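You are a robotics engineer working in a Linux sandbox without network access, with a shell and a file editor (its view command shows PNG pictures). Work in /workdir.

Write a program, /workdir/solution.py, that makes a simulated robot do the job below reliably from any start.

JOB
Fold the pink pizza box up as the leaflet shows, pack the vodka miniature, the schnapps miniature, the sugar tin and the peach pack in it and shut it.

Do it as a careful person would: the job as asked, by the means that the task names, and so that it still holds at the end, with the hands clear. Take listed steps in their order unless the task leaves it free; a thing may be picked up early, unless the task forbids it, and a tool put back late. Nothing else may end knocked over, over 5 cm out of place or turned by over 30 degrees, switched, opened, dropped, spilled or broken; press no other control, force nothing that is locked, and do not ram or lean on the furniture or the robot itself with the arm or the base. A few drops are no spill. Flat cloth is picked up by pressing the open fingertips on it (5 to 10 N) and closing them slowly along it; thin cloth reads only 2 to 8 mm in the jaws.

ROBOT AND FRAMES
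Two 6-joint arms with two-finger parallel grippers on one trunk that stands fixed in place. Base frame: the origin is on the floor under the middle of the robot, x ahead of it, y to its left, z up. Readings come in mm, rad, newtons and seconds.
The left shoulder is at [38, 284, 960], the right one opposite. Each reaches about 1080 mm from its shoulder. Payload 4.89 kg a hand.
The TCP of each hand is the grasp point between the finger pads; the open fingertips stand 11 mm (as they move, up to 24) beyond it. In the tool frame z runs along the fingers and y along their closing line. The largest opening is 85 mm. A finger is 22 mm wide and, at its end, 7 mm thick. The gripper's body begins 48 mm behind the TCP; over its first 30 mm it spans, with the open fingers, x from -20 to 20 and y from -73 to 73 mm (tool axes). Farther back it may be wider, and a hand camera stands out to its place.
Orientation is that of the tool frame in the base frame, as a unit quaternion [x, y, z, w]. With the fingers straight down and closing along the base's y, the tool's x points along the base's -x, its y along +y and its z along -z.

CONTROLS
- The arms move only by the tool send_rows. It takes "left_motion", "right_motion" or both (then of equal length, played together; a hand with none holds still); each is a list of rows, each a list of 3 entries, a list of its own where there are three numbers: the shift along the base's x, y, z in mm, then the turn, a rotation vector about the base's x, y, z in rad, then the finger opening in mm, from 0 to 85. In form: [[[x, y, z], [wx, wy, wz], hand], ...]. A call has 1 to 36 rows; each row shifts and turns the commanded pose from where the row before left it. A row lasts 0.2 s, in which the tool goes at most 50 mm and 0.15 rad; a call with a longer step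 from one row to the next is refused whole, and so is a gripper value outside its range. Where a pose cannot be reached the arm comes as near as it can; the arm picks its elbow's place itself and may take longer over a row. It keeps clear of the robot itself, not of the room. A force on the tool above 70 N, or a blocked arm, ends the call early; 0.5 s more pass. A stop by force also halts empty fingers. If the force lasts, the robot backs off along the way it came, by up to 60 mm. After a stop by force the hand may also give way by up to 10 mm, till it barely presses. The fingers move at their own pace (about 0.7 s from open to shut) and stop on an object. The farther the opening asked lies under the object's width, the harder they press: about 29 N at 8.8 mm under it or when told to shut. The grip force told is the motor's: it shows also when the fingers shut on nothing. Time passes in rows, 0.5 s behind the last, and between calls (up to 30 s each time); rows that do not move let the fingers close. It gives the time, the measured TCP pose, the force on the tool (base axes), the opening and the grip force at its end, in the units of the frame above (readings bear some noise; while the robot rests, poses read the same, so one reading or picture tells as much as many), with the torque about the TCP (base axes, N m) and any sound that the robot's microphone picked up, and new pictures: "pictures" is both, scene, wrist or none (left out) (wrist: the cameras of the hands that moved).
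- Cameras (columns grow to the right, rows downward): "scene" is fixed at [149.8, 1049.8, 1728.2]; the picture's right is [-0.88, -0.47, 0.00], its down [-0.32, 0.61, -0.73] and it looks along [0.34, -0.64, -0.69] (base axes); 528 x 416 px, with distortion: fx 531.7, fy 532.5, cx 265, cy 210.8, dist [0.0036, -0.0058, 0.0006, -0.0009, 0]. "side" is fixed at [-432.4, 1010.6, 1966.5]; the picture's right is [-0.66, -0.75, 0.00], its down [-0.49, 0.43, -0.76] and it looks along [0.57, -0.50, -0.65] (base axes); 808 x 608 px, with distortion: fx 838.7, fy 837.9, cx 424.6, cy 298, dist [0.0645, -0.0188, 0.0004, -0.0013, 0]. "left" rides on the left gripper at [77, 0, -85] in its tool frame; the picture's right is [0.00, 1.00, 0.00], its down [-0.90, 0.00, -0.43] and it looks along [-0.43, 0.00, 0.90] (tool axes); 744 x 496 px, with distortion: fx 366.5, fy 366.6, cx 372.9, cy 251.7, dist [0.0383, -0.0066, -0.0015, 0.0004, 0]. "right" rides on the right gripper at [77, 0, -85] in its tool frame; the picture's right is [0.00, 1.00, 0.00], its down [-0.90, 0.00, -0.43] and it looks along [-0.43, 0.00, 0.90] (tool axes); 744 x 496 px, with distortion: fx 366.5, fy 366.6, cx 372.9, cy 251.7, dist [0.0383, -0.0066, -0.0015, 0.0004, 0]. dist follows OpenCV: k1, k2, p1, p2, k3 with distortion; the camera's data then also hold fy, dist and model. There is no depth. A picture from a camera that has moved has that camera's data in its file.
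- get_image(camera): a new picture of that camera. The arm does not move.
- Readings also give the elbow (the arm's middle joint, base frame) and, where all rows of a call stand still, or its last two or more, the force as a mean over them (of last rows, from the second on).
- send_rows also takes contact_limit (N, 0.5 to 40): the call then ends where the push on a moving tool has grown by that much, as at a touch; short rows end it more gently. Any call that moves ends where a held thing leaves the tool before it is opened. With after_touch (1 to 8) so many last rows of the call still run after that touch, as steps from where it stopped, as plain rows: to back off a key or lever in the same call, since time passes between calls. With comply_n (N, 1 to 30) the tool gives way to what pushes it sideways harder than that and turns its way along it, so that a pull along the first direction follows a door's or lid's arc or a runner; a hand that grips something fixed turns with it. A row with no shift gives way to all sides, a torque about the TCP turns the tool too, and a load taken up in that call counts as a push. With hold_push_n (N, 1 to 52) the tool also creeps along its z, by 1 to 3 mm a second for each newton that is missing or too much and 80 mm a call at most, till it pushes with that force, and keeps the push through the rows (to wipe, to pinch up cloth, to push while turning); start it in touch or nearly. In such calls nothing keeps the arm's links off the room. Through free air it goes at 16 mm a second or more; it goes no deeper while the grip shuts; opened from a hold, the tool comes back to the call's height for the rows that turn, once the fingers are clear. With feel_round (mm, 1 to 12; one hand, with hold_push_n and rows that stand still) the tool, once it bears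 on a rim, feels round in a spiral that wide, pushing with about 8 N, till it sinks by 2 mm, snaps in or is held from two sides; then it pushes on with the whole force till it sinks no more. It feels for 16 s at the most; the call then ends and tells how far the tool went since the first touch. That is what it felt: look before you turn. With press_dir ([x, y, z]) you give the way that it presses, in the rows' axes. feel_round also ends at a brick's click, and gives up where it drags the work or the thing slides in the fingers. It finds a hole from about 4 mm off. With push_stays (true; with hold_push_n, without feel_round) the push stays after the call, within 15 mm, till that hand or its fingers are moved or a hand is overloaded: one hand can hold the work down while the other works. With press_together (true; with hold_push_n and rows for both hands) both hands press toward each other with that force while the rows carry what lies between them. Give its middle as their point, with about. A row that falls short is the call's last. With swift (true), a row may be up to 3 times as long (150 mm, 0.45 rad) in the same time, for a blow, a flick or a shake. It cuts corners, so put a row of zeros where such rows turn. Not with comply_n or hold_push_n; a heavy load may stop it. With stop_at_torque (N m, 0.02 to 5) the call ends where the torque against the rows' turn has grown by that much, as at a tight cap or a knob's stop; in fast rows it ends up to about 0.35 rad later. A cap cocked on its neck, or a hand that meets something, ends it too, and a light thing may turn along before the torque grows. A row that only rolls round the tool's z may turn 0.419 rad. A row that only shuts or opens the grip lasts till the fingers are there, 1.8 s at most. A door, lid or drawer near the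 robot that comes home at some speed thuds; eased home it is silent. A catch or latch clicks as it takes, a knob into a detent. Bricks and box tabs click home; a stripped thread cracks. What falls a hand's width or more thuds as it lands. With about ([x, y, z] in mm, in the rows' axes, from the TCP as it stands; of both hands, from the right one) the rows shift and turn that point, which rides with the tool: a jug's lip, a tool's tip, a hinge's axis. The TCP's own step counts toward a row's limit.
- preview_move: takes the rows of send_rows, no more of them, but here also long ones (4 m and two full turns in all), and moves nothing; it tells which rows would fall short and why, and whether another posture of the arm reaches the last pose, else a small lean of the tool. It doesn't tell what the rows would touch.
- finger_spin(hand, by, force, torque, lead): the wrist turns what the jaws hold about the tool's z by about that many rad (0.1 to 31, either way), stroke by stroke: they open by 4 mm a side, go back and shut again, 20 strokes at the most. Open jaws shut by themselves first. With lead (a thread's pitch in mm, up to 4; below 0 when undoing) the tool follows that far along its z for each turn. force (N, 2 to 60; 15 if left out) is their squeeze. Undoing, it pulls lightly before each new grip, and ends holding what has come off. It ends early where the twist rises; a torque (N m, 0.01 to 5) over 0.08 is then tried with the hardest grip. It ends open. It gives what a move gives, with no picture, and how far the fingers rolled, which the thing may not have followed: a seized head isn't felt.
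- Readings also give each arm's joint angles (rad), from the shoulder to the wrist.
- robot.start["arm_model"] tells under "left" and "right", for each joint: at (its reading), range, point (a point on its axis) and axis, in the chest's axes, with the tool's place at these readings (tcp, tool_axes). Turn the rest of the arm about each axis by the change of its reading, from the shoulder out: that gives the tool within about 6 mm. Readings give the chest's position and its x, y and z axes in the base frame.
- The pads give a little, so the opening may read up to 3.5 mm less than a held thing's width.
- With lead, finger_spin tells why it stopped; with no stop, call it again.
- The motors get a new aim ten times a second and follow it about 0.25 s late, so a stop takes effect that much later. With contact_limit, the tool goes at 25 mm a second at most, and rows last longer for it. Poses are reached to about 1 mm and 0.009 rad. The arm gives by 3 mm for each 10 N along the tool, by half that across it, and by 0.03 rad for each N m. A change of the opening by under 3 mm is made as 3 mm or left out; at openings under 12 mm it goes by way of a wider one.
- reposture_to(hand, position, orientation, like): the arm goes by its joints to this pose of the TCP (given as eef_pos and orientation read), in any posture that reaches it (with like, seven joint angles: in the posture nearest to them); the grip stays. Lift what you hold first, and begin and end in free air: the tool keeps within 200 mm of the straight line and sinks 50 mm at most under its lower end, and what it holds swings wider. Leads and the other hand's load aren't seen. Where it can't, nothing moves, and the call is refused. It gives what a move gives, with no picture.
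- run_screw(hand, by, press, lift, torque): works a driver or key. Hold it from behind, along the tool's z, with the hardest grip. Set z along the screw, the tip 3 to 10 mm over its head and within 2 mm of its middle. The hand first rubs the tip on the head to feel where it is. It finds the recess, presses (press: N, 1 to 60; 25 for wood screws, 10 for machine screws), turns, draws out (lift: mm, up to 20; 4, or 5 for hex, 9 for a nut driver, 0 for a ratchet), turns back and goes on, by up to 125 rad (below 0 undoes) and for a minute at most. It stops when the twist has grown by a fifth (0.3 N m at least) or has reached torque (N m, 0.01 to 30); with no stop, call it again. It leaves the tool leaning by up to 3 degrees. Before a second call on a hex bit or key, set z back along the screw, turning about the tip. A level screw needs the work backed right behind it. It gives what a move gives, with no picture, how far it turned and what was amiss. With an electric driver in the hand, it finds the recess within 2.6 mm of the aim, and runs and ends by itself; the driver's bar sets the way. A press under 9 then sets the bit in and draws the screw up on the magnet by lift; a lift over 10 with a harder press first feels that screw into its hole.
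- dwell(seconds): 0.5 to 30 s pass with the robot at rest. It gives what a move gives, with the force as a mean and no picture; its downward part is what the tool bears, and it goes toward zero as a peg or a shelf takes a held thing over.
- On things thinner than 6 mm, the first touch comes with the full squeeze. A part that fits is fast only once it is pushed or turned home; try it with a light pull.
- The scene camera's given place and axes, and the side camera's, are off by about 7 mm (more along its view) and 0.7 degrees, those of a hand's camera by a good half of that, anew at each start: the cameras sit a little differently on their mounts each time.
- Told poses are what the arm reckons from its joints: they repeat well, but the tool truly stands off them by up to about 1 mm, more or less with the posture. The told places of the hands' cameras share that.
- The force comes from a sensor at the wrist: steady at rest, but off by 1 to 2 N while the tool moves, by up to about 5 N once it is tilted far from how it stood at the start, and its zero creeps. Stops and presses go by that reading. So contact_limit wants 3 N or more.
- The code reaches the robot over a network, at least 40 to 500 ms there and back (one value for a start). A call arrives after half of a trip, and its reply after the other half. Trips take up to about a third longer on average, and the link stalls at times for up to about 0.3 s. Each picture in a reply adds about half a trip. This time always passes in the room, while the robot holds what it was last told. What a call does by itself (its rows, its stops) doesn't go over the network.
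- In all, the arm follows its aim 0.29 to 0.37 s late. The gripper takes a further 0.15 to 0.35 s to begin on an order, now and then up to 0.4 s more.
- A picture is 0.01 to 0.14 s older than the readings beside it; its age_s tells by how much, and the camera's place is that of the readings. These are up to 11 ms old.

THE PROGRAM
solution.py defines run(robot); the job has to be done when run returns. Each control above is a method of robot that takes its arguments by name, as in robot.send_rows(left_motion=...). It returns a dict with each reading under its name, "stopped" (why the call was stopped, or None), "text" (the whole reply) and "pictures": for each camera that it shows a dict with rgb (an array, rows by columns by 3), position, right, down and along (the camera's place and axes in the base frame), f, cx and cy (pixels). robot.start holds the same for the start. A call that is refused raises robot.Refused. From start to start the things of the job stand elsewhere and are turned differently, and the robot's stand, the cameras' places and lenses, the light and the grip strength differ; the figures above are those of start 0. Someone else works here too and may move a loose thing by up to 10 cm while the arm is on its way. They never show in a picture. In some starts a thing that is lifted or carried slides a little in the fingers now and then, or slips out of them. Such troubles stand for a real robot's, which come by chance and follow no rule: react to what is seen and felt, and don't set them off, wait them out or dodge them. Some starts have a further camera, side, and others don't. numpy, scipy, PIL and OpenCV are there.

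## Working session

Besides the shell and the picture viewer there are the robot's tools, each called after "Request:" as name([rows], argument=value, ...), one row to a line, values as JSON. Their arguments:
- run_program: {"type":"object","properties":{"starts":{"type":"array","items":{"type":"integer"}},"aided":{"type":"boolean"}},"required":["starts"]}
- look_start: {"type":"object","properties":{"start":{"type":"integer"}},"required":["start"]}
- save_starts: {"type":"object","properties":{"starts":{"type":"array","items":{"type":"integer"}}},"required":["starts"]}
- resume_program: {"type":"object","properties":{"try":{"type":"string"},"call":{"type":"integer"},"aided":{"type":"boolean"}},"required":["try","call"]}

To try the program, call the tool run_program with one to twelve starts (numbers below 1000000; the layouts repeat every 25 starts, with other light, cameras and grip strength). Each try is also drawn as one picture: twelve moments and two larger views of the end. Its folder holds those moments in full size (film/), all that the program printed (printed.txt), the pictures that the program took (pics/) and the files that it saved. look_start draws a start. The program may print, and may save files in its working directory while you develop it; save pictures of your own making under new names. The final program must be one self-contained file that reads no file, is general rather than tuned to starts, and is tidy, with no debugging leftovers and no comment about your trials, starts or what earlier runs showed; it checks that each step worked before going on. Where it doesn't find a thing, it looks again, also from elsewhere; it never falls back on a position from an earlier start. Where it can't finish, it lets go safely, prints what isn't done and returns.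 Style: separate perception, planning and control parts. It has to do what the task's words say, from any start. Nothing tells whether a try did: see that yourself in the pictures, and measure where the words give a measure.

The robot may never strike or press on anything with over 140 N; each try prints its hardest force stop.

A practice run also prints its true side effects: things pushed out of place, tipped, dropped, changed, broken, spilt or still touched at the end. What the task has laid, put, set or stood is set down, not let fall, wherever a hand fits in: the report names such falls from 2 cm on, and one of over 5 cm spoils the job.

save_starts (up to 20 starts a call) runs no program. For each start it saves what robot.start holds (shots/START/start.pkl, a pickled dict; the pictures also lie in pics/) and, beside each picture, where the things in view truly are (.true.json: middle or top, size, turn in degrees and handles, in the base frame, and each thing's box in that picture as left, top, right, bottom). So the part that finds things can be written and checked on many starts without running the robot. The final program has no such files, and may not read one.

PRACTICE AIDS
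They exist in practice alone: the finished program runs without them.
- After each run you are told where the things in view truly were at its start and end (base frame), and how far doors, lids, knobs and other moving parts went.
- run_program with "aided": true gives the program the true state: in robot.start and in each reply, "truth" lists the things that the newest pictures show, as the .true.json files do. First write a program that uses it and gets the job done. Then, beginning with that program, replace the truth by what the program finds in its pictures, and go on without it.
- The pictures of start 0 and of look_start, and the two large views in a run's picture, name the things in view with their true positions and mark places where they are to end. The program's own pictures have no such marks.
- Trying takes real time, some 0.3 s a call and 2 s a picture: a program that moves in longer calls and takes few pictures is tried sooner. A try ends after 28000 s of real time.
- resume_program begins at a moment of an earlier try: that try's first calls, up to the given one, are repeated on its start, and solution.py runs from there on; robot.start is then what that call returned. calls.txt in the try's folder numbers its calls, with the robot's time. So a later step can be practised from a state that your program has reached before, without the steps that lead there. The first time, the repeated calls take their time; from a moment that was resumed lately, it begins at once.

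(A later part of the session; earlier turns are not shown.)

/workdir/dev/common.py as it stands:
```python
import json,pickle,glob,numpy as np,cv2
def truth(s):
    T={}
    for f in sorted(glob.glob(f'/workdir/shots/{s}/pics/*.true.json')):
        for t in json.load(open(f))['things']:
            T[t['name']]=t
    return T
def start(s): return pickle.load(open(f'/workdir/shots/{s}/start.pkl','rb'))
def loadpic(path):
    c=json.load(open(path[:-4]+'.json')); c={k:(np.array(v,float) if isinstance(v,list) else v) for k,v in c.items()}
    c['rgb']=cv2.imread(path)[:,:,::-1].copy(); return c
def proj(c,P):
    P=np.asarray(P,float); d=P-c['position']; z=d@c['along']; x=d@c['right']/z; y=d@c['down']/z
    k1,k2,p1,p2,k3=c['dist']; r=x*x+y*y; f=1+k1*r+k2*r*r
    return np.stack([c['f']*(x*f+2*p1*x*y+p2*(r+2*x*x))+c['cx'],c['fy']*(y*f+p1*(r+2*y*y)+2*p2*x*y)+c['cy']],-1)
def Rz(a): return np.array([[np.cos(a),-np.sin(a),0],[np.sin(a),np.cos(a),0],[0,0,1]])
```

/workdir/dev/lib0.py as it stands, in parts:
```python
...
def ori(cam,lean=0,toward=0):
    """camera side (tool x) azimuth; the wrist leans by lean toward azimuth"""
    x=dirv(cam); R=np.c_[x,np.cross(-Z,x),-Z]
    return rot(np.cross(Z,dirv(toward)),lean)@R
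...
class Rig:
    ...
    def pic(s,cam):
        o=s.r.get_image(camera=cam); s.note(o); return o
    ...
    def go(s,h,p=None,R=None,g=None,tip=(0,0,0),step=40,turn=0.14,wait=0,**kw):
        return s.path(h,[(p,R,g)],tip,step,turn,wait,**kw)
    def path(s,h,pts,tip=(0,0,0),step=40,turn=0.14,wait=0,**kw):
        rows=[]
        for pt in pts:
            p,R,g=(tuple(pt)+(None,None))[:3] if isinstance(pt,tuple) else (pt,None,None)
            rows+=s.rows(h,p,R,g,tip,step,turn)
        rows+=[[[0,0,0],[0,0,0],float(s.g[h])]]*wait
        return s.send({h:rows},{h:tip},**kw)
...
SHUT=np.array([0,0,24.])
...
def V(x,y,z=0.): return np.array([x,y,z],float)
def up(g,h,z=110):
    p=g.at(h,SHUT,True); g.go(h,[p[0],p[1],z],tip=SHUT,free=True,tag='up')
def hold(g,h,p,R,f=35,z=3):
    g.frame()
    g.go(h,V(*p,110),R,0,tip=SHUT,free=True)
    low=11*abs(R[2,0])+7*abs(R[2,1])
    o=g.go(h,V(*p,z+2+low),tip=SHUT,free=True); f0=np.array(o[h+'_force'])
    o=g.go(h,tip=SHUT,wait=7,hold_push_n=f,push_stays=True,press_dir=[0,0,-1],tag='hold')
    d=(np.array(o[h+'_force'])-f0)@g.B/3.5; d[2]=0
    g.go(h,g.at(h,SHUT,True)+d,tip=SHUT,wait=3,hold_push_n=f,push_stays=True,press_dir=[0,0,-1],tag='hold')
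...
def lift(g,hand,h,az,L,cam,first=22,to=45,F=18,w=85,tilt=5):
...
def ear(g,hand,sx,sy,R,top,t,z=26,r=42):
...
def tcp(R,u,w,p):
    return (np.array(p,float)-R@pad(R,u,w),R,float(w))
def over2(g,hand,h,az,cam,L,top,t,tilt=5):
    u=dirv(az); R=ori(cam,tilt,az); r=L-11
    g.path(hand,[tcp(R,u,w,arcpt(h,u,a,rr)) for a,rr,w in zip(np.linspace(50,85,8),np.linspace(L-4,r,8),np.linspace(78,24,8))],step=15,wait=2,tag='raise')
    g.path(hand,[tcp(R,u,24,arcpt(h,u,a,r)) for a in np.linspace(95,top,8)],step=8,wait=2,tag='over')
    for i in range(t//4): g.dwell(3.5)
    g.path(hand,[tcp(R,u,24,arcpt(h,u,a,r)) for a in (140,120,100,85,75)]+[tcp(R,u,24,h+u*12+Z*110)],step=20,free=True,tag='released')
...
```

Request:
resume_program(try="runs/019_start0", call=79, aided=true)

```text
start 0: the program ran to its end; ended at 226 s after 12 calls; force stops 0; side effects: kit box is still touched; picture: runs/020_start0/film.png
truly, at the start (base frame, mm): pink pizza box middle [626.0, 184.0, 741.0], turned 46.0 degrees; vodka miniature middle [709.0, -117.0, 750.0], turned 136.0 degrees; pink pizza box inside top [625.0, 185.0, 743.0], turned 46.0 degrees; schnapps miniature middle [769.0, -263.0, 750.0], turned 128.0 degrees; sugar tin middle [922.0, -61.0, 750.0], turned -158.0 degrees; peach pack middle [816.0, -144.0, 750.0], turned 95.0 degrees; pink pizza box front wall middle [709.0, 102.0, 741.0], turned to -0.0 degrees (shut 90.0, open 0.0); pink pizza box right side middle [715.0, 274.0, 741.0], turned to 0.0 degrees (shut 90.0, open 0.0); pink pizza box wall top middle [729.0, 83.0, 741.0], turned to -0.0 degrees (shut 90.0, open 0.0); pink pizza box right front ear middle [798.0, 191.0, 741.0], turned to -0.0 degrees (shut 90.0, open 0.0); pink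 pizza box inner wall middle [749.0, 64.0, 741.0], turned to 0.0 degrees (shut 90.0, open 0.0); pink pizza box back wall middle [543.0, 265.0, 741.0], turned to -0.0 degrees (shut 90.0, open 0.0); pink pizza box left side middle [538.0, 94.0, 741.0], turned to 0.0 degrees (shut 90.0, open 0.0); pink pizza box right back ear middle [632.0, 355.0, 741.0], turned to 0.0 degrees (shut 90.0, open 0.0); pink pizza box left front ear middle [622.0, 12.0, 741.0], turned to -0.0 degrees (shut 90.0, open 0.0); leaflet middle [906.0, 353.0, 873.0], turned -60.0 degrees
truly, at the end (base frame, mm): pink pizza box middle [626.0, 185.0, 741.0], turned 45.0 degrees; vodka miniature middle [709.0, -117.0, 750.0], turned 136.0 degrees; pink pizza box inside top [625.0, 186.0, 743.0], turned 45.0 degrees; schnapps miniature middle [769.0, -263.0, 750.0], turned 128.0 degrees; sugar tin middle [922.0, -61.0, 750.0], turned -158.0 degrees; peach pack middle [816.0, -144.0, 750.0], turned 95.0 degrees; pink pizza box back wall middle [543.0, 267.0, 742.0], turned to 0.0 degrees (shut 90.0, open 0.0); pink pizza box inner wall middle [705.0, 106.0, 807.0], turned to 8.4 degrees (shut 90.0, open 0.0); pink pizza box left side middle [554.0, 114.0, 766.0], turned to 90.6 degrees (shut 90.0, open 0.0); pink pizza box right side middle [697.0, 257.0, 766.0], turned to 90.0 degrees (shut 90.0, open 0.0); pink pizza box wall top middle [713.0, 99.0, 782.0], turned to 57.8 degrees (shut 90.0, open 0.0); pink pizza box left back ear middle [465.0, 183.0, 766.0], turned to -29.5 degrees (shut 90.0, open 0.0); pink pizza box right back ear middle [626.0, 346.0, 766.0], turned to -26.7 degrees (shut 90.0, open 0.0); pink pizza box front wall middle [702.0, 109.0, 760.0], turned to 48.9 degrees (shut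 90.0, open 0.0); pink pizza box left front ear middle [638.0, 71.0, 766.0], turned to 87.6 degrees (shut 90.0, open 0.0); pink pizza box right front ear middle [740.0, 173.0, 766.0], turned to 87.2 degrees (shut 90.0, open 0.0)
truly, parts that move: pink pizza box front wall turns from 90 (shut) to 0 (open) degrees: -0 at the start, -0 to 90.6 on the way, 48.9 at the end; pink pizza box right side turns from 90 (shut) to 0 (open) degrees: 0 at the start, 0 to 90.7 on the way, 90 at the end; pink pizza box wall top turns from 90 (shut) to 0 (open) degrees: -0 at the start, -0 to 98.2 on the way, 57.8 at the end; pink pizza box right front ear turns from 90 (shut) to 0 (open) degrees: -0 at the start, -0 to 120.3 on the way, 87.2 at the end; pink pizza box inner wall turns from 90 (shut) to 0 (open) degrees: 0 at the start, 0 to 20.9 on the way, 8.4 at the end; pink pizza box back wall turns from 90 (shut) to 0 (open) degrees: -0 at the start, -0 to -0 on the way, 0 at the end; pink pizza box left side turns from 90 (shut) to 0 (open) degrees: 0 at the start, 0 to 91.8 on the way, 90.6 at the end; pink pizza box right back ear turns from 90 (shut) to 0 (open) degrees: 0 at the start, -26.8 to 0 on the way, -26.7 at the end
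1 t=179.4 slide R [  0.2 -60.1  79.9] e[ 0.2 -0.1  1.9] g20.1 FL [-0.3  2.6 36.1] FR [1.7 0.7 3.9] box [0. 0. 1.] -0 t0 LS=88.1 RS=87.3 LFE=87.9 RFE=87.7 LBE=-29.5 RBE=-26.7 FW=71.6 WT=82.6 IW=20.9
2 t=182.0 open R [  0.  -72.5  76.5] e[0.  0.5 1.8] g51.6 FL [-0.1  2.8 36.2] FR [0.1 0.2 3.9] box [0. 0. 1.] -0 t0 LS=88.1 RS=87.4 LFE=84.8 RFE=84.2 LBE=-29.5 RBE=-26.7 FW=44.6 WT=89.6 IW=17.9
3 t=183.9 roll25 R [  0.  -76.1  64.7] e[ 0.  -3.   5.6] g46.5 FL [-0.1  2.8 35.8] FR [-3.5 -7.3 10.1] box [0. 0. 1.] -0 t0 LS=89.8 RS=89.6 LFE=120.4 RFE=120.3 LBE=-29.5 RBE=-26.7 FW=55.8 WT=96.4 IW=17.3
4 t=185.6 roll45 R [  0.1 -77.1  55.7] e[0.1 0.1 4.6] g40.5 FL [ 0.4  2.6 35.7] FR [-1.7  0.3  9.4] box [0. 0. 1.] -0 t0 LS=89.7 RS=89.6 LFE=117.3 RFE=117.7 LBE=-29.5 RBE=-26.7 FW=62.6 WT=93.5 IW=17.6
5 t=187.3 roll60 R [ -0.1 -78.8  53.3] e[-0.1  2.1  5.9] g35.7 FL [ 0.2  2.3 35.7] FR [-0.2  4.5 11.4] box [0. 0. 1.] -0 t0 LS=89.9 RS=89.7 LFE=93.4 RFE=94.0 LBE=-29.5 RBE=-26.7 FW=56.7 WT=94.6 IW=18.2
6 t=198.6 roll70 R [  0.2 -82.1  51. ] e[0.2 1.4 5. ] g35.7 FL [ 0.2  1.9 35.7] FR [0.1 3.6 9.6] box [-1. -0.  1.] -0 t0 LS=90.5 RS=90.5 LFE=87.8 RFE=87.8 LBE=-29.5 RBE=-26.7 FW=52.6 WT=96.1 IW=18.2
7 t=209.9 roll80 R [  0.5 -85.1  50.2] e[0.5 1.1 4.7] g35.7 FL [ 0.3  1.3 35.6] FR [-0.8  2.3  9.8] box [ 0. -1.  1.] -0 t0 LS=90.6 RS=90.6 LFE=87.7 RFE=87.7 LBE=-29.5 RBE=-26.7 FW=49.2 WT=97.5 IW=18.1
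8 t=216.2 pinch R [  0.4 -85.4  50. ] e[0.4 0.7 4.5] g35.7 FL [ 0.2  1.2 35.2] FR [-0.4  1.5  9.1] box [ 0. -1.  1.] -0 t0 LS=90.6 RS=90.6 LFE=87.7 RFE=87.7 LBE=-29.5 RBE=-26.7 FW=48.7 WT=97.9 IW=17.9
9 t=222.5 pinch R [  0.5 -85.6  49.8] e[0.5 0.5 4.3] g35.7 FL [ 0.2  0.9 35.7] FR [-0.4  1.1  8.7] box [ 0. -1.  1.] -0 t0 LS=90.7 RS=90.7 LFE=87.7 RFE=87.7 LBE=-29.5 RBE=-26.7 FW=48.4 WT=98.1 IW=17.8
   TEXT ['stopped in row 1 (right hand): the held thing left the tool; the commanded pose is now the measured one']
10 t=224.8 open! R [  0.3 -84.6  51.1] e[0. 0. 0.] g35.7 FL [ 0.1  1.3 35.9] FR [-0.8 -0.2  4.6] box [ 0. -1.  1.] -0 t0 LS=90.7 RS=90.6 LFE=87.7 RFE=87.7 LBE=-29.5 RBE=-26.7 FW=48.4 WT=98.2 IW=17.5
11 t=226.1 up R [ -0.4 -84.9 129.5] e[-0.5 -0.3 -0.3] g30.0 FL [ 0.5  1.1 35.4] FR [-0.1 -0.5 -0.6] box [ 0. -1.  1.] -0 t0 LS=90.6 RS=90.0 LFE=87.6 RFE=87.2 LBE=-29.5 RBE=-26.7 FW=48.9 WT=57.8 IW=8.4
```

```bash
cd /workdir/dev; tail -1 ../runs/020_start0/calls.txt; cat lib0.py > ../solution.py; cat >> ../solution.py <<'EOF'
def run(robot):
    g=Rig(robot)
    hand='right'
    R=ori(180)
    g.path(hand,[tcp(R,Y,48,V(0,-152,110)),tcp(R,Y,48,V(0,-152,74))],wait=2,free=True,tag='behind')
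    for pts in ([(-130,76),(-92,78)],[(-72,73),(-56,65)],[(-48,52)]):
        g.path(hand,[tcp(R,Y,48,V(0,y,z)) for y,z in pts],step=6,tag='push')
    def P(a,r=37):
        a=np.radians(a); y=-85+r*np.cos(a)+1.5*np.sin(a); z=49-r*np.sin(a)+1.5*np.cos(a)
        return tcp(R,Y,y+93,V(0,y,z))
    for a0,a1 in((10,25),(30,45),(50,60),(65,70),(75,80)):
        g.path(hand,[P(a,np.interp(a,[10,80],[37,33])) for a in np.linspace(a0,a1,3)],step=6,wait=2,tag=f'roll{a1}')
    g.go(hand,g=9,wait=1,tag='pinch')
    g.go(hand,g=0,wait=1,tag='pinch')
    g.go(hand,g=30,wait=1,tag='open')
    up(g,hand,130); g.pic('right')
EOF
```

```text
91 226.1 s get_image
```

Request:
resume_program(try="runs/020_start0", call=90, aided=true)

```text
start 0: the program ran to its end; ended at 249 s after 14 calls; force stops 0; side effects: kit box is still touched; picture: runs/021_start0/film.png
truly, at the start (base frame, mm): pink pizza box middle [626.0, 184.0, 741.0], turned 46.0 degrees; vodka miniature middle [709.0, -117.0, 750.0], turned 136.0 degrees; pink pizza box inside top [625.0, 185.0, 743.0], turned 46.0 degrees; schnapps miniature middle [769.0, -263.0, 750.0], turned 128.0 degrees; sugar tin middle [922.0, -61.0, 750.0], turned -158.0 degrees; peach pack middle [816.0, -144.0, 750.0], turned 95.0 degrees; pink pizza box front wall middle [709.0, 102.0, 741.0], turned to -0.0 degrees (shut 90.0, open 0.0); pink pizza box right side middle [715.0, 274.0, 741.0], turned to 0.0 degrees (shut 90.0, open 0.0); pink pizza box wall top middle [729.0, 83.0, 741.0], turned to -0.0 degrees (shut 90.0, open 0.0); pink pizza box right front ear middle [798.0, 191.0, 741.0], turned to -0.0 degrees (shut 90.0, open 0.0); pink pizza box inner wall middle [749.0, 64.0, 741.0], turned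 to 0.0 degrees (shut 90.0, open 0.0); pink pizza box back wall middle [543.0, 265.0, 741.0], turned to -0.0 degrees (shut 90.0, open 0.0); pink pizza box left side middle [538.0, 94.0, 741.0], turned to 0.0 degrees (shut 90.0, open 0.0); pink pizza box right back ear middle [632.0, 355.0, 741.0], turned to 0.0 degrees (shut 90.0, open 0.0); pink pizza box left front ear middle [622.0, 12.0, 741.0], turned to -0.0 degrees (shut 90.0, open 0.0); leaflet middle [906.0, 353.0, 873.0], turned -60.0 degrees
truly, at the end (base frame, mm): pink pizza box middle [626.0, 185.0, 741.0], turned 45.0 degrees; vodka miniature middle [709.0, -117.0, 750.0], turned 136.0 degrees; pink pizza box inside top [625.0, 186.0, 743.0], turned 45.0 degrees; schnapps miniature middle [769.0, -263.0, 750.0], turned 128.0 degrees; sugar tin middle [922.0, -61.0, 750.0], turned -158.0 degrees; peach pack middle [816.0, -144.0, 750.0], turned 95.0 degrees; pink pizza box back wall middle [543.0, 267.0, 742.0], turned to 0.0 degrees (shut 90.0, open 0.0); pink pizza box inner wall middle [696.0, 115.0, 800.0], turned to 35.6 degrees (shut 90.0, open 0.0); pink pizza box left side middle [554.0, 113.0, 766.0], turned to 90.5 degrees (shut 90.0, open 0.0); pink pizza box wall top middle [711.0, 100.0, 783.0], turned to 58.1 degrees (shut 90.0, open 0.0); pink pizza box right side middle [697.0, 257.0, 766.0], turned to 89.9 degrees (shut 90.0, open 0.0); pink pizza box left back ear middle [465.0, 183.0, 766.0], turned to -29.5 degrees (shut 90.0, open 0.0); pink pizza box right back ear middle [626.0, 345.0, 766.0], turned to -26.7 degrees (shut 90.0, open 0.0); pink pizza box front wall middle [701.0, 110.0, 761.0], turned to 51.8 degrees (shut 90.0, open 0.0); pink pizza box right front ear middle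 [740.0, 173.0, 766.0], turned to 87.3 degrees (shut 90.0, open 0.0); pink pizza box left front ear middle [638.0, 71.0, 766.0], turned to 87.7 degrees (shut 90.0, open 0.0)
truly, parts that move: pink pizza box front wall turns from 90 (shut) to 0 (open) degrees: -0 at the start, -0 to 90.6 on the way, 51.8 at the end; pink pizza box right side turns from 90 (shut) to 0 (open) degrees: 0 at the start, 0 to 90.7 on the way, 89.9 at the end; pink pizza box wall top turns from 90 (shut) to 0 (open) degrees: -0 at the start, -0 to 98.5 on the way, 58.1 at the end; pink pizza box right front ear turns from 90 (shut) to 0 (open) degrees: -0 at the start, -0 to 120.3 on the way, 87.3 at the end; pink pizza box inner wall turns from 90 (shut) to 0 (open) degrees: 0 at the start, 0 to 65.7 on the way, 35.6 at the end; pink pizza box back wall turns from 90 (shut) to 0 (open) degrees: -0 at the start, -0 to -0 on the way, 0 at the end; pink pizza box left side turns from 90 (shut) to 0 (open) degrees: 0 at the start, 0 to 90.7 on the way, 90.5 at the end; pink pizza box right back ear turns from 90 (shut) to 0 (open) degrees: 0 at the start, -26.7 to 0 on the way, -26.7 at the end
 99.1] e[-0.  -0.4  0. ] g48.3 FL [ 0.4  1.1 36. ] FR [-0.  -1.1  0. ] box [-0. -0.  1.] -0 t0 LS=90.5 RS=89.6 LFE=88.3 RFE=87.9 LBE=-29.5 RBE=-26.7 FW=63.4 WT=62.6 IW=8.4
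3 t=232.9 push R [  0.3 -80.5  86.7] e[ 0.3 -0.5  0.6] g48.3 FL [-0.3  1.6 36.3] FR [-0.9 -1.6  0.9] box [-0. -0.  1.] -0 t0 LS=90.5 RS=89.6 LFE=89.2 RFE=89.0 LBE=-29.5 RBE=-26.7 FW=80.7 WT=75.0 IW=10.3
4 t=234.2 push R [  0.8 -71.9  73.5] e[0.8 0.1 0.4] g48.3 FL [ 0.4  1.2 36.2] FR [-0.9 -1.1  1.2] box [-0. -0.  1.] -0 t0 LS=90.5 RS=89.6 LFE=89.4 RFE=89.3 LBE=-29.5 RBE=-26.7 FW=85.8 WT=84.1 IW=12.0
   TEXT ['stopped in row 6 (right hand): the held thing left the tool; the commanded pose is now the measured one']
5 t=235.8 roll25! R [  0.2 -72.6  58.2] e[0. 0. 0.] g41.7 FL [ 0.2  1.2 36. ] FR [-0.9 -0.7  1.5] box [-0. -0.  1.] -0 t0 LS=90.5 RS=90.0 LFE=90.0 RFE=90.0 LBE=-29.5 RBE=-26.7 FW=90.5 WT=96.5 IW=17.4
6 t=237.5 roll45 R [  1.  -76.4  52. ] e[ 1.  -0.3  3.7] g33.9 FL [ 0.4  1.1 35.7] FR [-0.6 -0.8  7.4] box [-0. -0.  1.] -0 t0 LS=90.5 RS=90.0 LFE=90.0 RFE=90.0 LBE=-29.5 RBE=-26.7 FW=90.5 WT=98.5 IW=31.0
7 t=239.2 roll60 R [  0.9 -79.8  47.4] e[ 0.9 -0.   3.6] g27.3 FL [ 0.2  1.1 35.9] FR [-0.8  0.1  6.8] box [-0. -0.  1.] -0 t0 LS=90.5 RS=90.0 LFE=90.0 RFE=90.0 LBE=-29.5 RBE=-26.7 FW=90.5 WT=98.3 IW=46.7
8 t=241.3 roll70 R [  1.  -82.5  44.9] e[1. 0. 3.] g22.5 FL [ 0.3  0.8 35.6] FR [-0.9  0.2  5.6] box [-0. -0.  1.] -0 t0 LS=90.5 RS=90.0 LFE=90.0 RFE=90.0 LBE=-29.5 RBE=-26.7 FW=90.5 WT=98.2 IW=57.3
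9 t=243.4 roll80 R [  0.8 -84.   44.8] e[0.8 1.4 3.9] g20.7 FL [ 0.4  0.9 35.9] FR [1.5 3.3 6.3] box [-0. -0.  1.] -0 t0 LS=90.5 RS=90.0 LFE=89.6 RFE=89.6 LBE=-29.5 RBE=-26.7 FW=88.9 WT=97.0 IW=61.8
10 t=244.8 pinch R [  0.8 -84.4  44.9] e[0.8 1.  4. ] g20.1 FL [ 0.2  0.6 35.7] FR [1.9 3.7 6.5] box [-0. -0.  1.] -0 t0 LS=90.5 RS=90.0 LFE=89.6 RFE=89.5 LBE=-29.5 RBE=-26.7 FW=88.8 WT=94.8 IW=65.1
11 t=245.9 pinch R [  0.9 -84.5  44.9] e[0.9 0.9 4. ] g20.1 FL [ 0.4  0.6 35.6] FR [1.3 3.1 5.7] box [-0. -0.  1.] -0 t0 LS=90.5 RS=90.0 LFE=89.6 RFE=89.5 LBE=-29.5 RBE=-26.7 FW=88.8 WT=94.4 IW=65.7
12 t=247.9 open R [  1.2 -84.3  45.1] e[1.2 1.1 4.2] g30.0 FL [ 0.3  0.7 35.9] FR [-0.4  1.8  2.2] box [-0. -0.  1.] -0 t0 LS=90.5 RS=90.0 LFE=89.5 RFE=89.5 LBE=-29.5 RBE=-26.7 FW=88.4 WT=92.9 IW=57.8
13 t=249.2 up R [ -0.  -85.6 130.1] e[-0.  -0.1  0.1] g29.7 FL [ 0.6  0.7 35.2] FR [-0.4 -0.1 -0.4] box [-0. -0.  1.] -0 t0 LS=90.5 RS=89.9 LFE=87.7 RFE=87.3 LBE=-29.5 RBE=-26.7 FW=51.8 WT=58.1 IW=35.6
```

```bash
cd /workdir/dev; sed -i 's/ g{o\[h+._grip_width.\]}"/ g{o[h+\x27_grip_width\x27]}\/{o[h+\x27_finger_force\x27]}"/' lib0.py; grep -n finger_force lib0.py | cut -c1-80; cat lib0.py > ../solution.py; cat >> ../solution.py <<'EOF'
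def run(robot):
    g=Rig(robot)
    hand='right'; g.p[hand]=g.p[hand]+g.B@V(0,0,-3.6)
    R=ori(180)
    g.path(hand,[tcp(R,Y,31,V(0,-62,18)),tcp(R,Y,31,V(0,-62,15))],step=2,wait=1,tag='low')
    g.path(hand,[tcp(R,Y,27,V(0,-66,12))],step=2,wait=1,tag='low')
    g.path(hand,[tcp(R,Y,23,V(0,-70,12))],step=2,wait=1,tag='low')
    g.path(hand,[tcp(R,Y,19,V(0,-74,13))],step=2,wait=1,tag='low')
    g.path(hand,[tcp(R,Y,15,V(0,-77,14))],step=2,wait=1,tag='low')
    g.go(hand,V(0,-84,38),g=0,wait=1,tag='pinch')
    g.go(hand,V(0,-86,39),g=0,wait=1,tag='pinch')
    g.go(hand,V(0,-88,39),g=0,wait=1,tag='pinch')
    g.go(hand,V(0,-88,34),g=0,wait=1,tag='down')
    g.go(hand,g=30,wait=1,tag='open')
    up(g,hand,130); g.pic('right')
EOF
```

```text
80:        if tag or not free: print(f"{s.n} t={o['time_s']} {tag}{'!' if o['sto
```

Request:
resume_program(try="runs/021_start0", call=97, aided=true)

```text
start 0: the program ran to its end; ended at 256 s after 12 calls; force stops 0; side effects: kit box is still touched; picture: runs/022_start0/film.png
truly, at the start (base frame, mm): pink pizza box middle [626.0, 184.0, 741.0], turned 46.0 degrees; vodka miniature middle [709.0, -117.0, 750.0], turned 136.0 degrees; pink pizza box inside top [625.0, 185.0, 743.0], turned 46.0 degrees; schnapps miniature middle [769.0, -263.0, 750.0], turned 128.0 degrees; sugar tin middle [922.0, -61.0, 750.0], turned -158.0 degrees; peach pack middle [816.0, -144.0, 750.0], turned 95.0 degrees; pink pizza box front wall middle [709.0, 102.0, 741.0], turned to -0.0 degrees (shut 90.0, open 0.0); pink pizza box right side middle [715.0, 274.0, 741.0], turned to 0.0 degrees (shut 90.0, open 0.0); pink pizza box wall top middle [729.0, 83.0, 741.0], turned to -0.0 degrees (shut 90.0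, open 0.0); pink pizza box right front ear middle [798.0, 191.0, 741.0], turned to -0.0 degrees (shut 90.0, open 0.0); pink pizza box inner wall middle [749.0, 64.0, 741.0], turned to 0.0 degrees (shut 90.0, open 0.0); pink pizza box back wall middle [543.0, 265.0, 741.0], turned to -0.0 degrees (shut 90.0, open 0.0); pink pizza box left side middle [538.0, 94.0, 741.0], turned to 0.0 degrees (shut 90.0, open 0.0); pink pizza box right back ear middle [632.0, 355.0, 741.0], turned to 0.0 degrees (shut 90.0, open 0.0); pink pizza box left front ear middle [622.0, 12.0, 741.0], turned to -0.0 degrees (shut 90.0, open 0.0); leaflet middle [906.0, 353.0, 873.0], turned -60.0 degrees
truly, at the end (base frame, mm): pink pizza box middle [626.0, 185.0, 741.0], turned 45.0 degrees; vodka miniature middle [709.0, -117.0, 750.0], turned 136.0 degrees; pink pizza box inside top [625.0, 186.0, 743.0], turned 45.0 degrees; schnapps miniature middle [769.0, -263.0, 750.0], turned 128.0 degrees; sugar tin middle [922.0, -61.0, 750.0], turned -158.0 degrees; peach pack middle [816.0, -144.0, 750.0], turned 95.0 degrees; pink pizza box back wall middle [544.0, 267.0, 741.0], turned to 0.0 degrees (shut 90.0, open 0.0); pink pizza box wall top middle [688.0, 122.0, 791.0], turned to 80.5 degrees (shut 90.0, open 0.0); pink pizza box left side middle [554.0, 113.0, 766.0], turned to 90.5 degrees (shut 90.0, open 0.0); pink pizza box right side middle [698.0, 257.0, 766.0], turned to 90.0 degrees (shut 90.0, open 0.0); pink pizza box inner wall middle [686.0, 125.0, 768.0], turned to 98.6 degrees (shut 90.0, open 0.0); pink pizza box left back ear middle [465.0, 183.0, 766.0], turned to -29.5 degrees (shut 90.0, open 0.0); pink pizza box front wall middle [691.0, 120.0, 766.0], turned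 to 89.5 degrees (shut 90.0, open 0.0); pink pizza box right back ear middle [627.0, 345.0, 766.0], turned to -26.7 degrees (shut 90.0, open 0.0); pink pizza box left front ear middle [637.0, 71.0, 766.0], turned to 89.6 degrees (shut 90.0, open 0.0); pink pizza box right front ear middle [739.0, 173.0, 766.0], turned to 89.6 degrees (shut 90.0, open 0.0)
truly, parts that move: pink pizza box front wall turns from 90 (shut) to 0 (open) degrees: -0 at the start, -0 to 90.5 on the way, 89.5 at the end; pink pizza box right side turns from 90 (shut) to 0 (open) degrees: 0 at the start, 0 to 90 on the way, 90 at the end; pink pizza box wall top turns from 90 (shut) to 0 (open) degrees: -0 at the start, -0 to 98.5 on the way, 80.5 at the end; pink pizza box right front ear turns from 90 (shut) to 0 (open) degrees: -0 at the start, -0 to 90 on the way, 89.6 at the end; pink pizza box inner wall turns from 90 (shut) to 0 (open) degrees: 0 at the start, 0 to 98.6 on the way, 98.6 at the end; pink pizza box back wall turns from 90 (shut) to 0 (open) degrees: -0 at the start, -0 to -0 on the way, 0 at the end; pink pizza box left side turns from 90 (shut) to 0 (open) degrees: 0 at the start, 0 to 90.6 on the way, 90.5 at the end; pink pizza box right back ear turns from 90 (shut) to 0 (open) degrees: 0 at the start, -26.7 to 0 on the way, -26.7 at the end
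1 t=240.9 low R [  0.4 -77.9  41. ] e[ 0.4 -0.4  2.7] g32.1/2.3 FL [ 0.1  0.9 35.8] FR [-0.2 -0.5  4.8] box [-0. -0.  1.] -0 t0 LS=90.5 RS=90.0 LFE=90.0 RFE=90.0 LBE=-29.5 RBE=-26.7 FW=90.5 WT=98.0 IW=46.4
2 t=242.2 low R [  0.3 -79.7  38.7] e[ 0.3 -0.2  3.1] g27.9/2.4 FL [ 0.4  1.  35.8] FR [0.4 0.4 4.7] box [-0. -0.  1.] -0 t0 LS=90.5 RS=90.0 LFE=90.0 RFE=90.0 LBE=-29.5 RBE=-26.7 FW=90.5 WT=98.1 IW=53.6
3 t=243.9 low R [  0.5 -81.2  38.1] e[0.5 0.3 2.2] g24.9/4.7 FL [ 0.3  0.8 35.8] FR [0.6 1.7 3.9] box [-0. -0.  1.] -0 t0 LS=90.5 RS=90.0 LFE=89.8 RFE=89.8 LBE=-29.5 RBE=-26.7 FW=90.3 WT=97.9 IW=58.7
4 t=245.2 low R [  0.3 -82.5  38. ] e[0.3 1.  1. ] g23.1/12.4 FL [ 0.1  0.9 36. ] FR [3.1 2.  1.6] box [-0. -0.  1.] -0 t0 LS=90.5 RS=90.0 LFE=89.6 RFE=89.5 LBE=-29.5 RBE=-26.7 FW=88.8 WT=96.8 IW=62.2
5 t=247.0 low R [  0.3 -83.3  38.1] e[ 0.3  1.2 -0. ] g22.5/16.7 FL [-0.1  0.6 35.9] FR [ 3.3  4.  -0.2] box [-0. -0.  1.] -0 t0 LS=90.5 RS=90.0 LFE=89.6 RFE=89.5 LBE=-29.5 RBE=-26.7 FW=88.8 WT=93.3 IW=67.3
6 t=248.1 pinch R [  0.1 -84.1  38. ] e[ 0.1 -0.1  0. ] g20.7/24.1 FL [-0.6  0.7 36.2] FR [ 3.3 -0.  -0.1] box [-0. -0.  1.] -0 t0 LS=90.5 RS=90.0 LFE=89.6 RFE=89.5 LBE=-29.5 RBE=-26.7 FW=88.7 WT=87.9 IW=75.2
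7 t=249.8 pinch R [ -0.  -85.8  38.8] e[-0.   0.2 -0.2] g17.7/25.6 FL [-0.4  0.4 36.1] FR [ 3.  -0.2 -0.3] box [-0. -0.  1.] -0 t0 LS=90.5 RS=90.0 LFE=89.6 RFE=89.5 LBE=-29.5 RBE=-26.7 FW=88.8 WT=79.4 IW=88.3
8 t=250.9 pinch R [ -0.  -86.6  38.8] e[-0.   1.4 -0.2] g16.5/21.6 FL [-0.4  0.4 36. ] FR [ 0.9  2.5 -0.3] box [-0. -0.  1.] -0 t0 LS=90.5 RS=90.0 LFE=89.6 RFE=89.6 LBE=-29.5 RBE=-26.7 FW=88.9 WT=76.0 IW=93.7
9 t=252.0 down R [ -0.  -86.7  38.6] e[-0.   1.3  4.6] g15.6/19.9 FL [ 0.1 -0.1 35.5] FR [1.9 3.4 8.3] box [-0. -0.  1.] -0 t0 LS=90.5 RS=90.0 LFE=89.6 RFE=89.6 LBE=-29.5 RBE=-26.7 FW=89.0 WT=74.8 IW=95.8
   TEXT ['heard: click, click']
10 t=254.5 open R [ -0.2 -86.8  38.3] e[-0.2  1.2  4.3] g29.7/0.1 FL [-0.1  0.4 36.1] FR [-0.4 -0.2 -0.1] box [-0. -0.  1.] -0 t0 LS=90.5 RS=90.0 LFE=89.6 RFE=89.6 LBE=-29.5 RBE=-26.7 FW=89.5 WT=80.5 IW=98.6
11 t=255.8 up R [ -1.1 -87.4 129.6] e[-0.8  0.5 -0.3] g29.7/0.1 FL [ 0.1  0.1 35.5] FR [-0.7 -0.3 -0.5] box [-0. -0.  1.] -0 t0 LS=90.5 RS=90.0 LFE=89.6 RFE=89.6 LBE=-29.5 RBE=-26.7 FW=89.5 WT=80.5 IW=98.6
```

```bash
cd /workdir/dev; cat > reach.py <<'EOF'
from common import *
np.set_printoptions(precision=0,suppress=True,linewidth=200)
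for s in range(25):
    T=truth(s); b=T['pink pizza box']; c=np.array(b['centre']); B=Rz(np.radians(b['yaw']))
    def d(p,h): return np.linalg.norm((c+B@np.array([*p,0]))[:2]-[60,420*h])
    lf=T['leaflet']; LB=Rz(np.radians(lf['yaw'])); 
    def dl(p):
        q=(c+B@np.array([*p,0])-lf['centre'])@LB; return abs(q[1])-96.5, q[0]
    print(s,c[:2],b['yaw'],'R:',np.array([d(p,-1) for p in[(-55,0),(0,-195),(0,-88),(0,155),(-60,200),(-138,200),(0,300)]]),'L:',np.array([d(p,1) for p in[(150,0),(125,-135),(138,200),(-138,200),(0,354),(0,-88)]]),'leaf',np.array([dl(p) for p in[(148,-148),(150,0),(138,200),(138,290)]]).ravel())
EOF
python3 reach.py; python3 -c "
from common import *
s=start(0); np.set_printoptions(precision=3,suppress=True)
for h in ('left','right'):
    for k,v in s['arm_model'][h].items(): print(h,k,v)
"
```

```text
0 [626. 184.] 46.0 R: [773. 848. 831. 844. 797. 722. 885.] L: [682. 787. 518. 381. 312. 696.] leaf [  47.  108.   86.  -35.  153. -224.  178. -310.]
left at [0.16214, 0.39567, 0.0, 1.41756, 1.81357, 1.57062, 0.16284]
left range [[-2.96706, 2.96706], [-1.65806, 1.95477], [0.0, 0.0], [0.03491, 2.86234], [-1.15192, 4.76475], [-2.96706, 2.96706], [-3.05433, 3.05433]]
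left point [[60.0, 420.0, 0.0], [37.7, 283.8, 0.0], [37.7, 283.8, 0.0], [220.6, 386.7, 392.2], [596.1, 325.2, 298.0], [575.6, 199.9, 298.0], [674.3, 183.7, 198.1]]
left axis [[0.0, 0.0, -1.0], [0.1614, 0.9869, 0.0], [0.0, 0.0, 0.0], [0.1614, 0.9869, 0.0], [-0.1614, -0.9869, 0.0], [0.9869, -0.1614, 0.0003], [-0.0003, 0.0003, 1.0]]
left slides [False, False, False, False, False, False, False]
left tcp [674.4, 183.7, 56.0]
left tool_axes [[-1.0, -0.0008, -0.0003], [-0.0008, 1.0, -0.0003], [0.0003, -0.0003, -1.0]]
right at [0.1021, 0.05358, 0.0, 1.76174, 1.81479, 1.57027, 0.10367]
right range [[-2.96706, 2.96706], [-1.65806, 1.95477], [0.0, 0.0], [0.03491, 2.86234], [-1.15192, 4.76475], [-2.96706, 2.96706], [-3.05433, 3.05433]]
right point [[60.0, -420.0, 0.0], [45.9, -282.7, 0.0], [45.9, -282.7, 0.0], [81.9, -410.7, 424.4], [460.3, -372.0, 329.5], [447.3, -245.6, 329.5], [546.8, -235.4, 229.4]]
right axis [[0.0, 0.0, 1.0], [-0.1019, 0.9948, 0.0], [0.0, 0.0, 0.0], [-0.1019, 0.9948, 0.0], [0.1019, -0.9948, 0.0], [-0.9948, -0.1019, 0.0005], [-0.0005, 0.0004, -1.0]]
right slides [False, False, False, False, False, False, False]
right tcp [546.7, -235.3, 87.4]
right tool_axes [[-1.0, 0.0016, 0.0005], [0.0016, 1.0, 0.0004], [-0.0005, 0.0004, -1.0]]Traceback (most recent call last):
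  File "/workdir/dev/reach.py", line 6, in <module>
    lf=T['leaflet']; LB=Rz(np.radians(lf['yaw']));
       ~^^^^^^^^^^^
KeyError: 'leaflet'
```

```bash
cd /workdir/dev; sed -i "s/lf=T\['leaflet'\];/lf=T.get('leaflet',dict(yaw=0,centre=[0,9999,0]));/" reach.py; python3 reach.py
```

```text
0 [626. 184.] 46.0 R: [773. 848. 831. 844. 797. 722. 885.] L: [682. 787. 518. 381. 312. 696.] leaf [  47.  108.   86.  -35.  153. -224.  178. -310.]
1 [648. 249.] 32.0 R: [ 838.  855.  870.  947.  915.  848. 1018.] L: [721. 796. 603. 373. 421. 681.] leaf [9701.  852. 9574.  775. 9411.  659. 9334.  611.]
2 [730. 126.] 23.0 R: [812. 831. 844. 920. 887. 821. 991.] L: [842. 916. 721. 493. 533. 798.] leaf [9855.  924. 9718.  868. 9538.  779. 9456.  744.]
3 [616. 260.] 14.0 R: [ 835.  778.  829.  979.  970.  920. 1085.] L: [712. 756. 645. 374. 505. 627.] leaf [ 129.  298.   87.  156.   43.  -39.   18. -126.]
4 [688. 213.] 34.0 R: [838. 875. 879. 934. 896. 826. 995.] L: [762. 845. 632. 419. 439. 733.] leaf [  54.  236.   63.   88.   89. -110.   95. -200.]
5 [694. 212.] 42.0 R: [840. 906. 895. 916. 869. 795. 958.] L: [753. 848. 604. 426. 401. 745.] leaf [9701.  903. 9590.  805. 9450.  663. 9383.  603.]
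6 [567. 277.] 52.0 R: [807. 877. 863. 881. 834. 759. 922.] L: [600. 702. 443. 294. 240. 609.] leaf [  53.  137.  102.   -3.  182. -187.  212. -271.]
7 [685. 221.] 49.0 R: [840. 927. 905. 900. 847. 770. 928.] L: [728. 832. 566. 420. 359. 738.] leaf [9667.  894. 9568.  783. 9446.  625. 9387.  557.]
8 [633. 249.] 34.0 R: [ 828.  850.  862.  934.  901.  833. 1003.] L: [703. 782. 580. 356. 395. 668.] leaf [9693.  838. 9570.  757. 9411.  636. 9336.  585.]
9 [624. 286.] 17.0 R: [ 859.  810.  857.  999.  987.  935. 1101.] L: [713. 758. 645. 374. 504. 629.] leaf [ 121.  199.   81.   57.   41. -140.   18. -227.]
10 [694.  90.] 58.0 R: [762. 897. 847. 777. 712. 634. 769.] L: [742. 867. 548. 519. 363. 803.] leaf [9765.  898. 9685.  773. 9589.  598. 9542.  521.]
11 [732. 119.] 15.0 R: [ 811.  803.  830.  935.  911.  850. 1020.] L: [858. 919. 757. 508. 582. 795.] leaf [9888.  913. 9745.  877. 9555.  814. 9468.  790.]
12 [634. 282.] 14.0 R: [ 863.  805.  857. 1007.  998.  947. 1112.] L: [727. 766. 666. 392. 530. 636.] leaf [9728.  813. 9584.  780. 9393.  720. 9306.  698.]
13 [748. 147.] 43.0 R: [837. 924. 901. 896. 843. 766. 923.] L: [816. 917. 653. 502. 447. 821.] leaf [  26.  121.   55.  -24.  109. -217.  127. -305.]
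14 [767. 103.] 49.0 R: [826. 941. 903. 859. 799. 721. 866.] L: [831. 944. 652. 548. 448. 859.] leaf [9785.  976. 9686.  865. 9564.  707. 9505.  639.]
15 [659. 201.] 47.0 R: [808. 888. 869. 874. 824. 748. 909.] L: [710. 813. 547. 403. 341. 720.] leaf [9694.  868. 9592.  761. 9464.  607. 9403.  541.]
16 [696. 216.] 46.0 R: [844. 924. 905. 910. 859. 783. 943.] L: [746. 846. 589. 429. 384. 748.] leaf [   2.  179.   38.   36.  101. -154.  125. -241.]
17 [681. 159.] 50.0 R: [794. 894. 864. 844. 789. 711. 865.] L: [732. 843. 557. 448. 351. 758.] leaf [9725.  890. 9629.  777. 9509.  616. 9451.  548.]
18 [774. 200.] 18.0 R: [ 895.  888.  915. 1016.  990.  928. 1098.] L: [874. 928. 784. 526. 616. 801.] leaf [9798.  960. 9656.  917. 9470.  843. 9384.  816.]
19 [671. 263.] 36.0 R: [ 863.  896.  902.  961.  924.  854. 1023.] L: [736. 815. 611. 389. 423. 701.] leaf [9672.  878. 9551.  792. 9397.  665. 9324.  612.]
20 [789. 142.] 45.0 R: [866. 965. 936. 914. 857. 779. 931.] L: [853. 956. 686. 543. 479. 861.] leaf [9760.  998. 9654.  895. 9521.  745. 9458.  682.]
21 [706. 195.] 52.0 R: [838. 940. 909. 883. 825. 748. 898.] L: [746. 855. 573. 455. 367. 768.] leaf [   5.  127.   54.  -13.  134. -197.  165. -281.]
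22 [743. 137.] 57.0 R: [829. 959. 912. 847. 782. 705. 840.] L: [781. 900. 593. 527. 397. 826.] leaf [9722.  948. 9640.  825. 9541.  650. 9492.  575.]
23 [748. 101.] 51.0 R: [810. 929. 888. 839. 778. 700. 843.] L: [808. 924. 625. 537. 424. 844.] leaf [9780.  956. 9685.  842. 9568.  679. 9512.  609.]
24 [563. 278.] 41.0 R: [807. 838. 845. 908. 873. 804. 974.] L: [618. 705. 486. 280. 298. 598.] leaf [  74.  134.   93.  -13.  133. -209.  145. -298.]
```

```bash
cd /workdir/dev; cat lib0.py > ../solution.py; cat >> ../solution.py <<'EOF'
def run(robot):
    g=Rig(robot)
    up(g,'left'); g.go('left',[110,100,130],ori(45,5,45),tip=SHUT,free=True)
    hold(g,'right',(0,-45),ori(270,22,270),f=30)
    ear(g,'left',1,1,ori(45,5,45),145,6)
    ear(g,'left',-1,1,ori(135,5,135),145,6)
    g.go('left',[120,240,130],ori(90),tip=SHUT,free=True)
    up(g,'right')
    hold(g,'right',(-55,230),ori(180,28,180),f=40)
    h,u,tip=lift(g,'left',(97,230),0,41,90,first=26)
    over2(g,'left',h,0,90,41,165,8)
    up(g,'right'); g.go('right',[-150,200,130],ori(270,5,180),tip=SHUT,free=True)
    hold(g,'left',(50,230),ori(0,25,0),f=40)
    h,u,tip=lift(g,'right',(-97,230),180,41,270,first=26)
    over2(g,'right',h,180,270,41,165,8)
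    up(g,'left'); g.go('left',[0,370,130],ori(0,5,90),tip=SHUT,free=True)
    hold(g,'right',(0,175),ori(270,22,270),f=40)
    h,u,tip=lift(g,'left',(0,313.6),90,40.4,0,first=26)
    over2(g,'left',h,90,0,40.4,165,8)
EOF
```

```text
(no output)
```

Request:
resume_program(try="runs/022_start0", call=108, aided=true)

```text
start 0: the program crashed; ended at 375 s after 51 calls; force stops 0; side effects: kit box lid is still touched; picture: runs/023_start0/film.png
truly, at the start (base frame, mm): pink pizza box middle [626.0, 184.0, 741.0], turned 46.0 degrees; vodka miniature middle [709.0, -117.0, 750.0], turned 136.0 degrees; pink pizza box inside top [625.0, 185.0, 743.0], turned 46.0 degrees; schnapps miniature middle [769.0, -263.0, 750.0], turned 128.0 degrees; sugar tin middle [922.0, -61.0, 750.0], turned -158.0 degrees; peach pack middle [816.0, -144.0, 750.0], turned 95.0 degrees; pink pizza box front wall middle [709.0, 102.0, 741.0], turned to -0.0 degrees (shut 90.0, open 0.0); pink pizza box right side middle [715.0, 274.0, 741.0], turned to 0.0 degrees (shut 90.0, open 0.0); pink pizza box wall top middle [729.0, 83.0, 741.0], turned to -0.0 degrees (shut 90.0, open 0.0); pink pizza box right front ear middle [798.0, 191.0, 741.0], turned to -0.0 degrees (shut 90.0, open 0.0); pink pizza box inner wall middle [749.0, 64.0, 741.0], turned to 0.0 degrees (shut 90.0, open 0.0); pink pizza box back wall middle [543.0, 265.0, 741.0], turned to -0.0 degrees (shut 90.0, open 0.0); pink pizza box left side middle [538.0, 94.0, 741.0], turned to 0.0 degrees (shut 90.0, open 0.0); pink pizza box right back ear middle [632.0, 355.0, 741.0], turned to 0.0 degrees (shut 90.0, open 0.0); pink pizza box left front ear middle [622.0, 12.0, 741.0], turned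 to -0.0 degrees (shut 90.0, open 0.0); leaflet middle [906.0, 353.0, 873.0], turned -60.0 degrees
truly, at the end (base frame, mm): pink pizza box middle [625.0, 184.0, 742.0], turned 45.0 degrees; vodka miniature middle [709.0, -117.0, 750.0], turned 136.0 degrees; schnapps miniature middle [769.0, -263.0, 750.0], turned 128.0 degrees; sugar tin middle [922.0, -61.0, 750.0], turned -158.0 degrees; peach pack middle [816.0, -144.0, 750.0], turned 95.0 degrees; pink pizza box right lid wing middle [529.0, 414.0, 760.0], turned to 96.8 degrees (shut 90.0, open 0.0); pink pizza box left lid wing middle [380.0, 265.0, 741.0], turned to 0.0 degrees (shut 90.0, open 0.0); pink pizza box lid middle [464.0, 345.0, 741.0], turned to 0.1 degrees (shut 90.0, open 0.0); pink pizza box lid flap middle [389.0, 420.0, 741.0], turned to 0.1 degrees (shut 90.0, open 0.0); pink pizza box back wall middle [543.0, 267.0, 741.0], turned to -0.1 degrees (shut 90.0, open 0.0); pink pizza box right back ear middle [613.0, 301.0, 766.0], turned to 83.3 degrees (shut 90.0, open 0.0); pink pizza box left back ear middle [509.0, 196.0, 766.0], turned to 84.9 degrees (shut 90.0, open 0.0); pink pizza box left side middle [553.0, 113.0, 766.0], turned to 90.4 degrees (shut 90.0, open 0.0); pink pizza box right side middle [697.0, 256.0, 766.0], turned to 90.0 degrees (shut 90.0, open 0.0); pink pizza box inner wall middle [685.0, 124.0, 768.0], turned to 98.6 degrees (shut 90.0, open 0.0); pink pizza box wall top middle [688.0, 122.0, 791.0], turned to 80.5 degrees (shut 90.0, open 0.0)
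truly, parts that move: pink pizza box front wall turns from 90 (shut) to 0 (open) degrees: -0 at the start, -0 to 90.5 on the way, 89.5 at the end; pink pizza box right side turns from 90 (shut) to 0 (open) degrees: 0 at the start, 0 to 90 on the way, 90 at the end; pink pizza box wall top turns from 90 (shut) to 0 (open) degrees: -0 at the start, -0 to 98.3 on the way, 80.5 at the end; pink pizza box right front ear turns from 90 (shut) to 0 (open) degrees: -0 at the start, -0 to -0 on the way, -0 at the end; pink pizza box inner wall turns from 90 (shut) to 0 (open) degrees: 0 at the start, 0 to 98.6 on the way, 98.6 at the end; pink pizza box back wall turns from 90 (shut) to 0 (open) degrees: -0 at the start, -0.1 to -0 on the way, -0.1 at the end; pink pizza box left side turns from 90 (shut) to 0 (open) degrees: 0 at the start, 0 to 90.5 on the way, 90.4 at the end; pink pizza box right back ear turns from 90 (shut) to 0 (open) degrees: 0 at the start, -26.7 to 141.8 on the way, 83.3 at the end
RW=162.7
37 t=345.0 released L [ 98.7 230.7 134.8] e[ 0.1  0.5 -0.6] g23.7/0.1 FL [-0.1 -1.  -0.5] FR [-0.8  0.8 39. ] box [-1.  0.  2.] -0 t0 LS=90.5 RS=90.0 LBE=84.9 RBE=83.3 FW=89.5? WT=80.5 IW=98.6 RW=96.8
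38 t=346.3 up R [-57.6 229.8  87.7] e[-1.2  0.5 -0.3] g0.0/22.8 FL [-0.1 -0.8 -0.1] FR [-0.2  1.2 -0.4] box [-1. -0.  2.] -0 t0 LS=90.5 RS=90.0 LBE=84.9 RBE=83.3 FW=89.5? WT=80.5 IW=98.6 RW=96.8
42 t=356.2 hold L [ 50.2 229.8   7.1] e[0. 0. 0.] g0.0/19.1 FL [-7.8  2.5 41.9] FR [ 0.1 -0.1 -0.2] box [-0. -0.  2.] 0 t0 LS=90.5 RS=90.0 LBE=84.9 RBE=83.3 FW=89.5? WT=80.5 IW=98.6 RW=96.8
43 t=357.7 hold L [ 50.2 229.8   7. ] e[0. 0. 0.] g0.0/19.1 FL [-4.5 -1.5 40.4] FR [ 0.   0.  -0.2] box [-0. -0.  2.] 0 t0 LS=90.5 RS=90.0 LBE=84.9 RBE=83.3 FW=89.5? WT=80.5 IW=98.6 RW=96.8
46 t=362.1 ! R [-142.9  229.7    1.8] e[0. 0. 0.] g85.2/0.0 FL [-4.4 -1.4 40.6] FR [-0.4  0.   0.5] box [-0. -0.  2.] 0 t0 LS=90.5 RS=90.0 LBE=84.9 RBE=83.3 FW=89.5? WT=80.5 IW=98.6 RW=96.8
47 t=363.9 ! R [-136.6  230.2    3.1] e[0. 0. 0.] g85.5/1.1 FL [-4.2 -1.6 40.3] FR [-0.4 -0.4  2.7] box [-0. -0.  2.] 0 t0 LS=90.4 RS=90.0 LBE=84.9 RBE=83.3 FW=89.5? WT=80.5 IW=98.6 RW=96.8
48 t=367.0 first R [-99.1 229.5  18.2] e[0. 0. 0.] g85.2/0.0 FL [-4.3 -1.3 40.5] FR [-0.6 -0.1 -0.3] box [-0. -0.  2.] 0 t0 LS=90.4 RS=90.0 LBE=84.9 RBE=83.3 FW=89.5? WT=80.5 IW=98.6 RW=96.8
49 t=370.2 down R [-142.1  229.7    1.6] e[ 1.  -0.2  0.1] g85.2/0.4 FL [-4.2 -1.1 40. ] FR [-0.9  0.2  1.8] box [-0. -0.  2.] 0 t0 LS=90.4 RS=90.0 LBE=84.9 RBE=83.3 FW=89.5? WT=80.5 IW=98.6 RW=96.8
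50 t=371.8 ! R [-136.7  230.4    2.8] e[0. 0. 0.] g86.1/0.7 FL [-4.3 -1.2 39.9] FR [-0.8 -0.2  3.8] box [-0. -0.  2.] 0 t0 LS=90.4 RS=90.0 LBE=84.9 RBE=83.3 FW=89.5? WT=80.5 IW=98.6 RW=96.8
51 t=374.7 second R [-124.1  229.4   26.7] e[-0.4 -0.6 -2.1] g85.2/0.0 FL [-4.4 -1.4 40. ] FR [-0.8 -0.1 -0.2] box [-0. -0.  2.] 0 t0 LS=90.4 RS=90.0 LBE=84.9 RBE=83.3 FW=89.5? WT=80.5 IW=98.6 RW=96.8
Traceback (most recent call last):
  File "solution.py", line 183, in run
    h,u,tip=lift(g,'right',(-97,230),180,41,270,first=26)
            ~~~~^^^^^^^^^^^^^^^^^^^^^^^^^^^^^^^^^^^^^^^^^
  File "solution.py", line 125, in lift
    assert np.array(o[hand+'_force'])@g.B@u>2
           ^^^^^^^^^^^^^^^^^^^^^^^^^^^^^^^^^^
AssertionError
```

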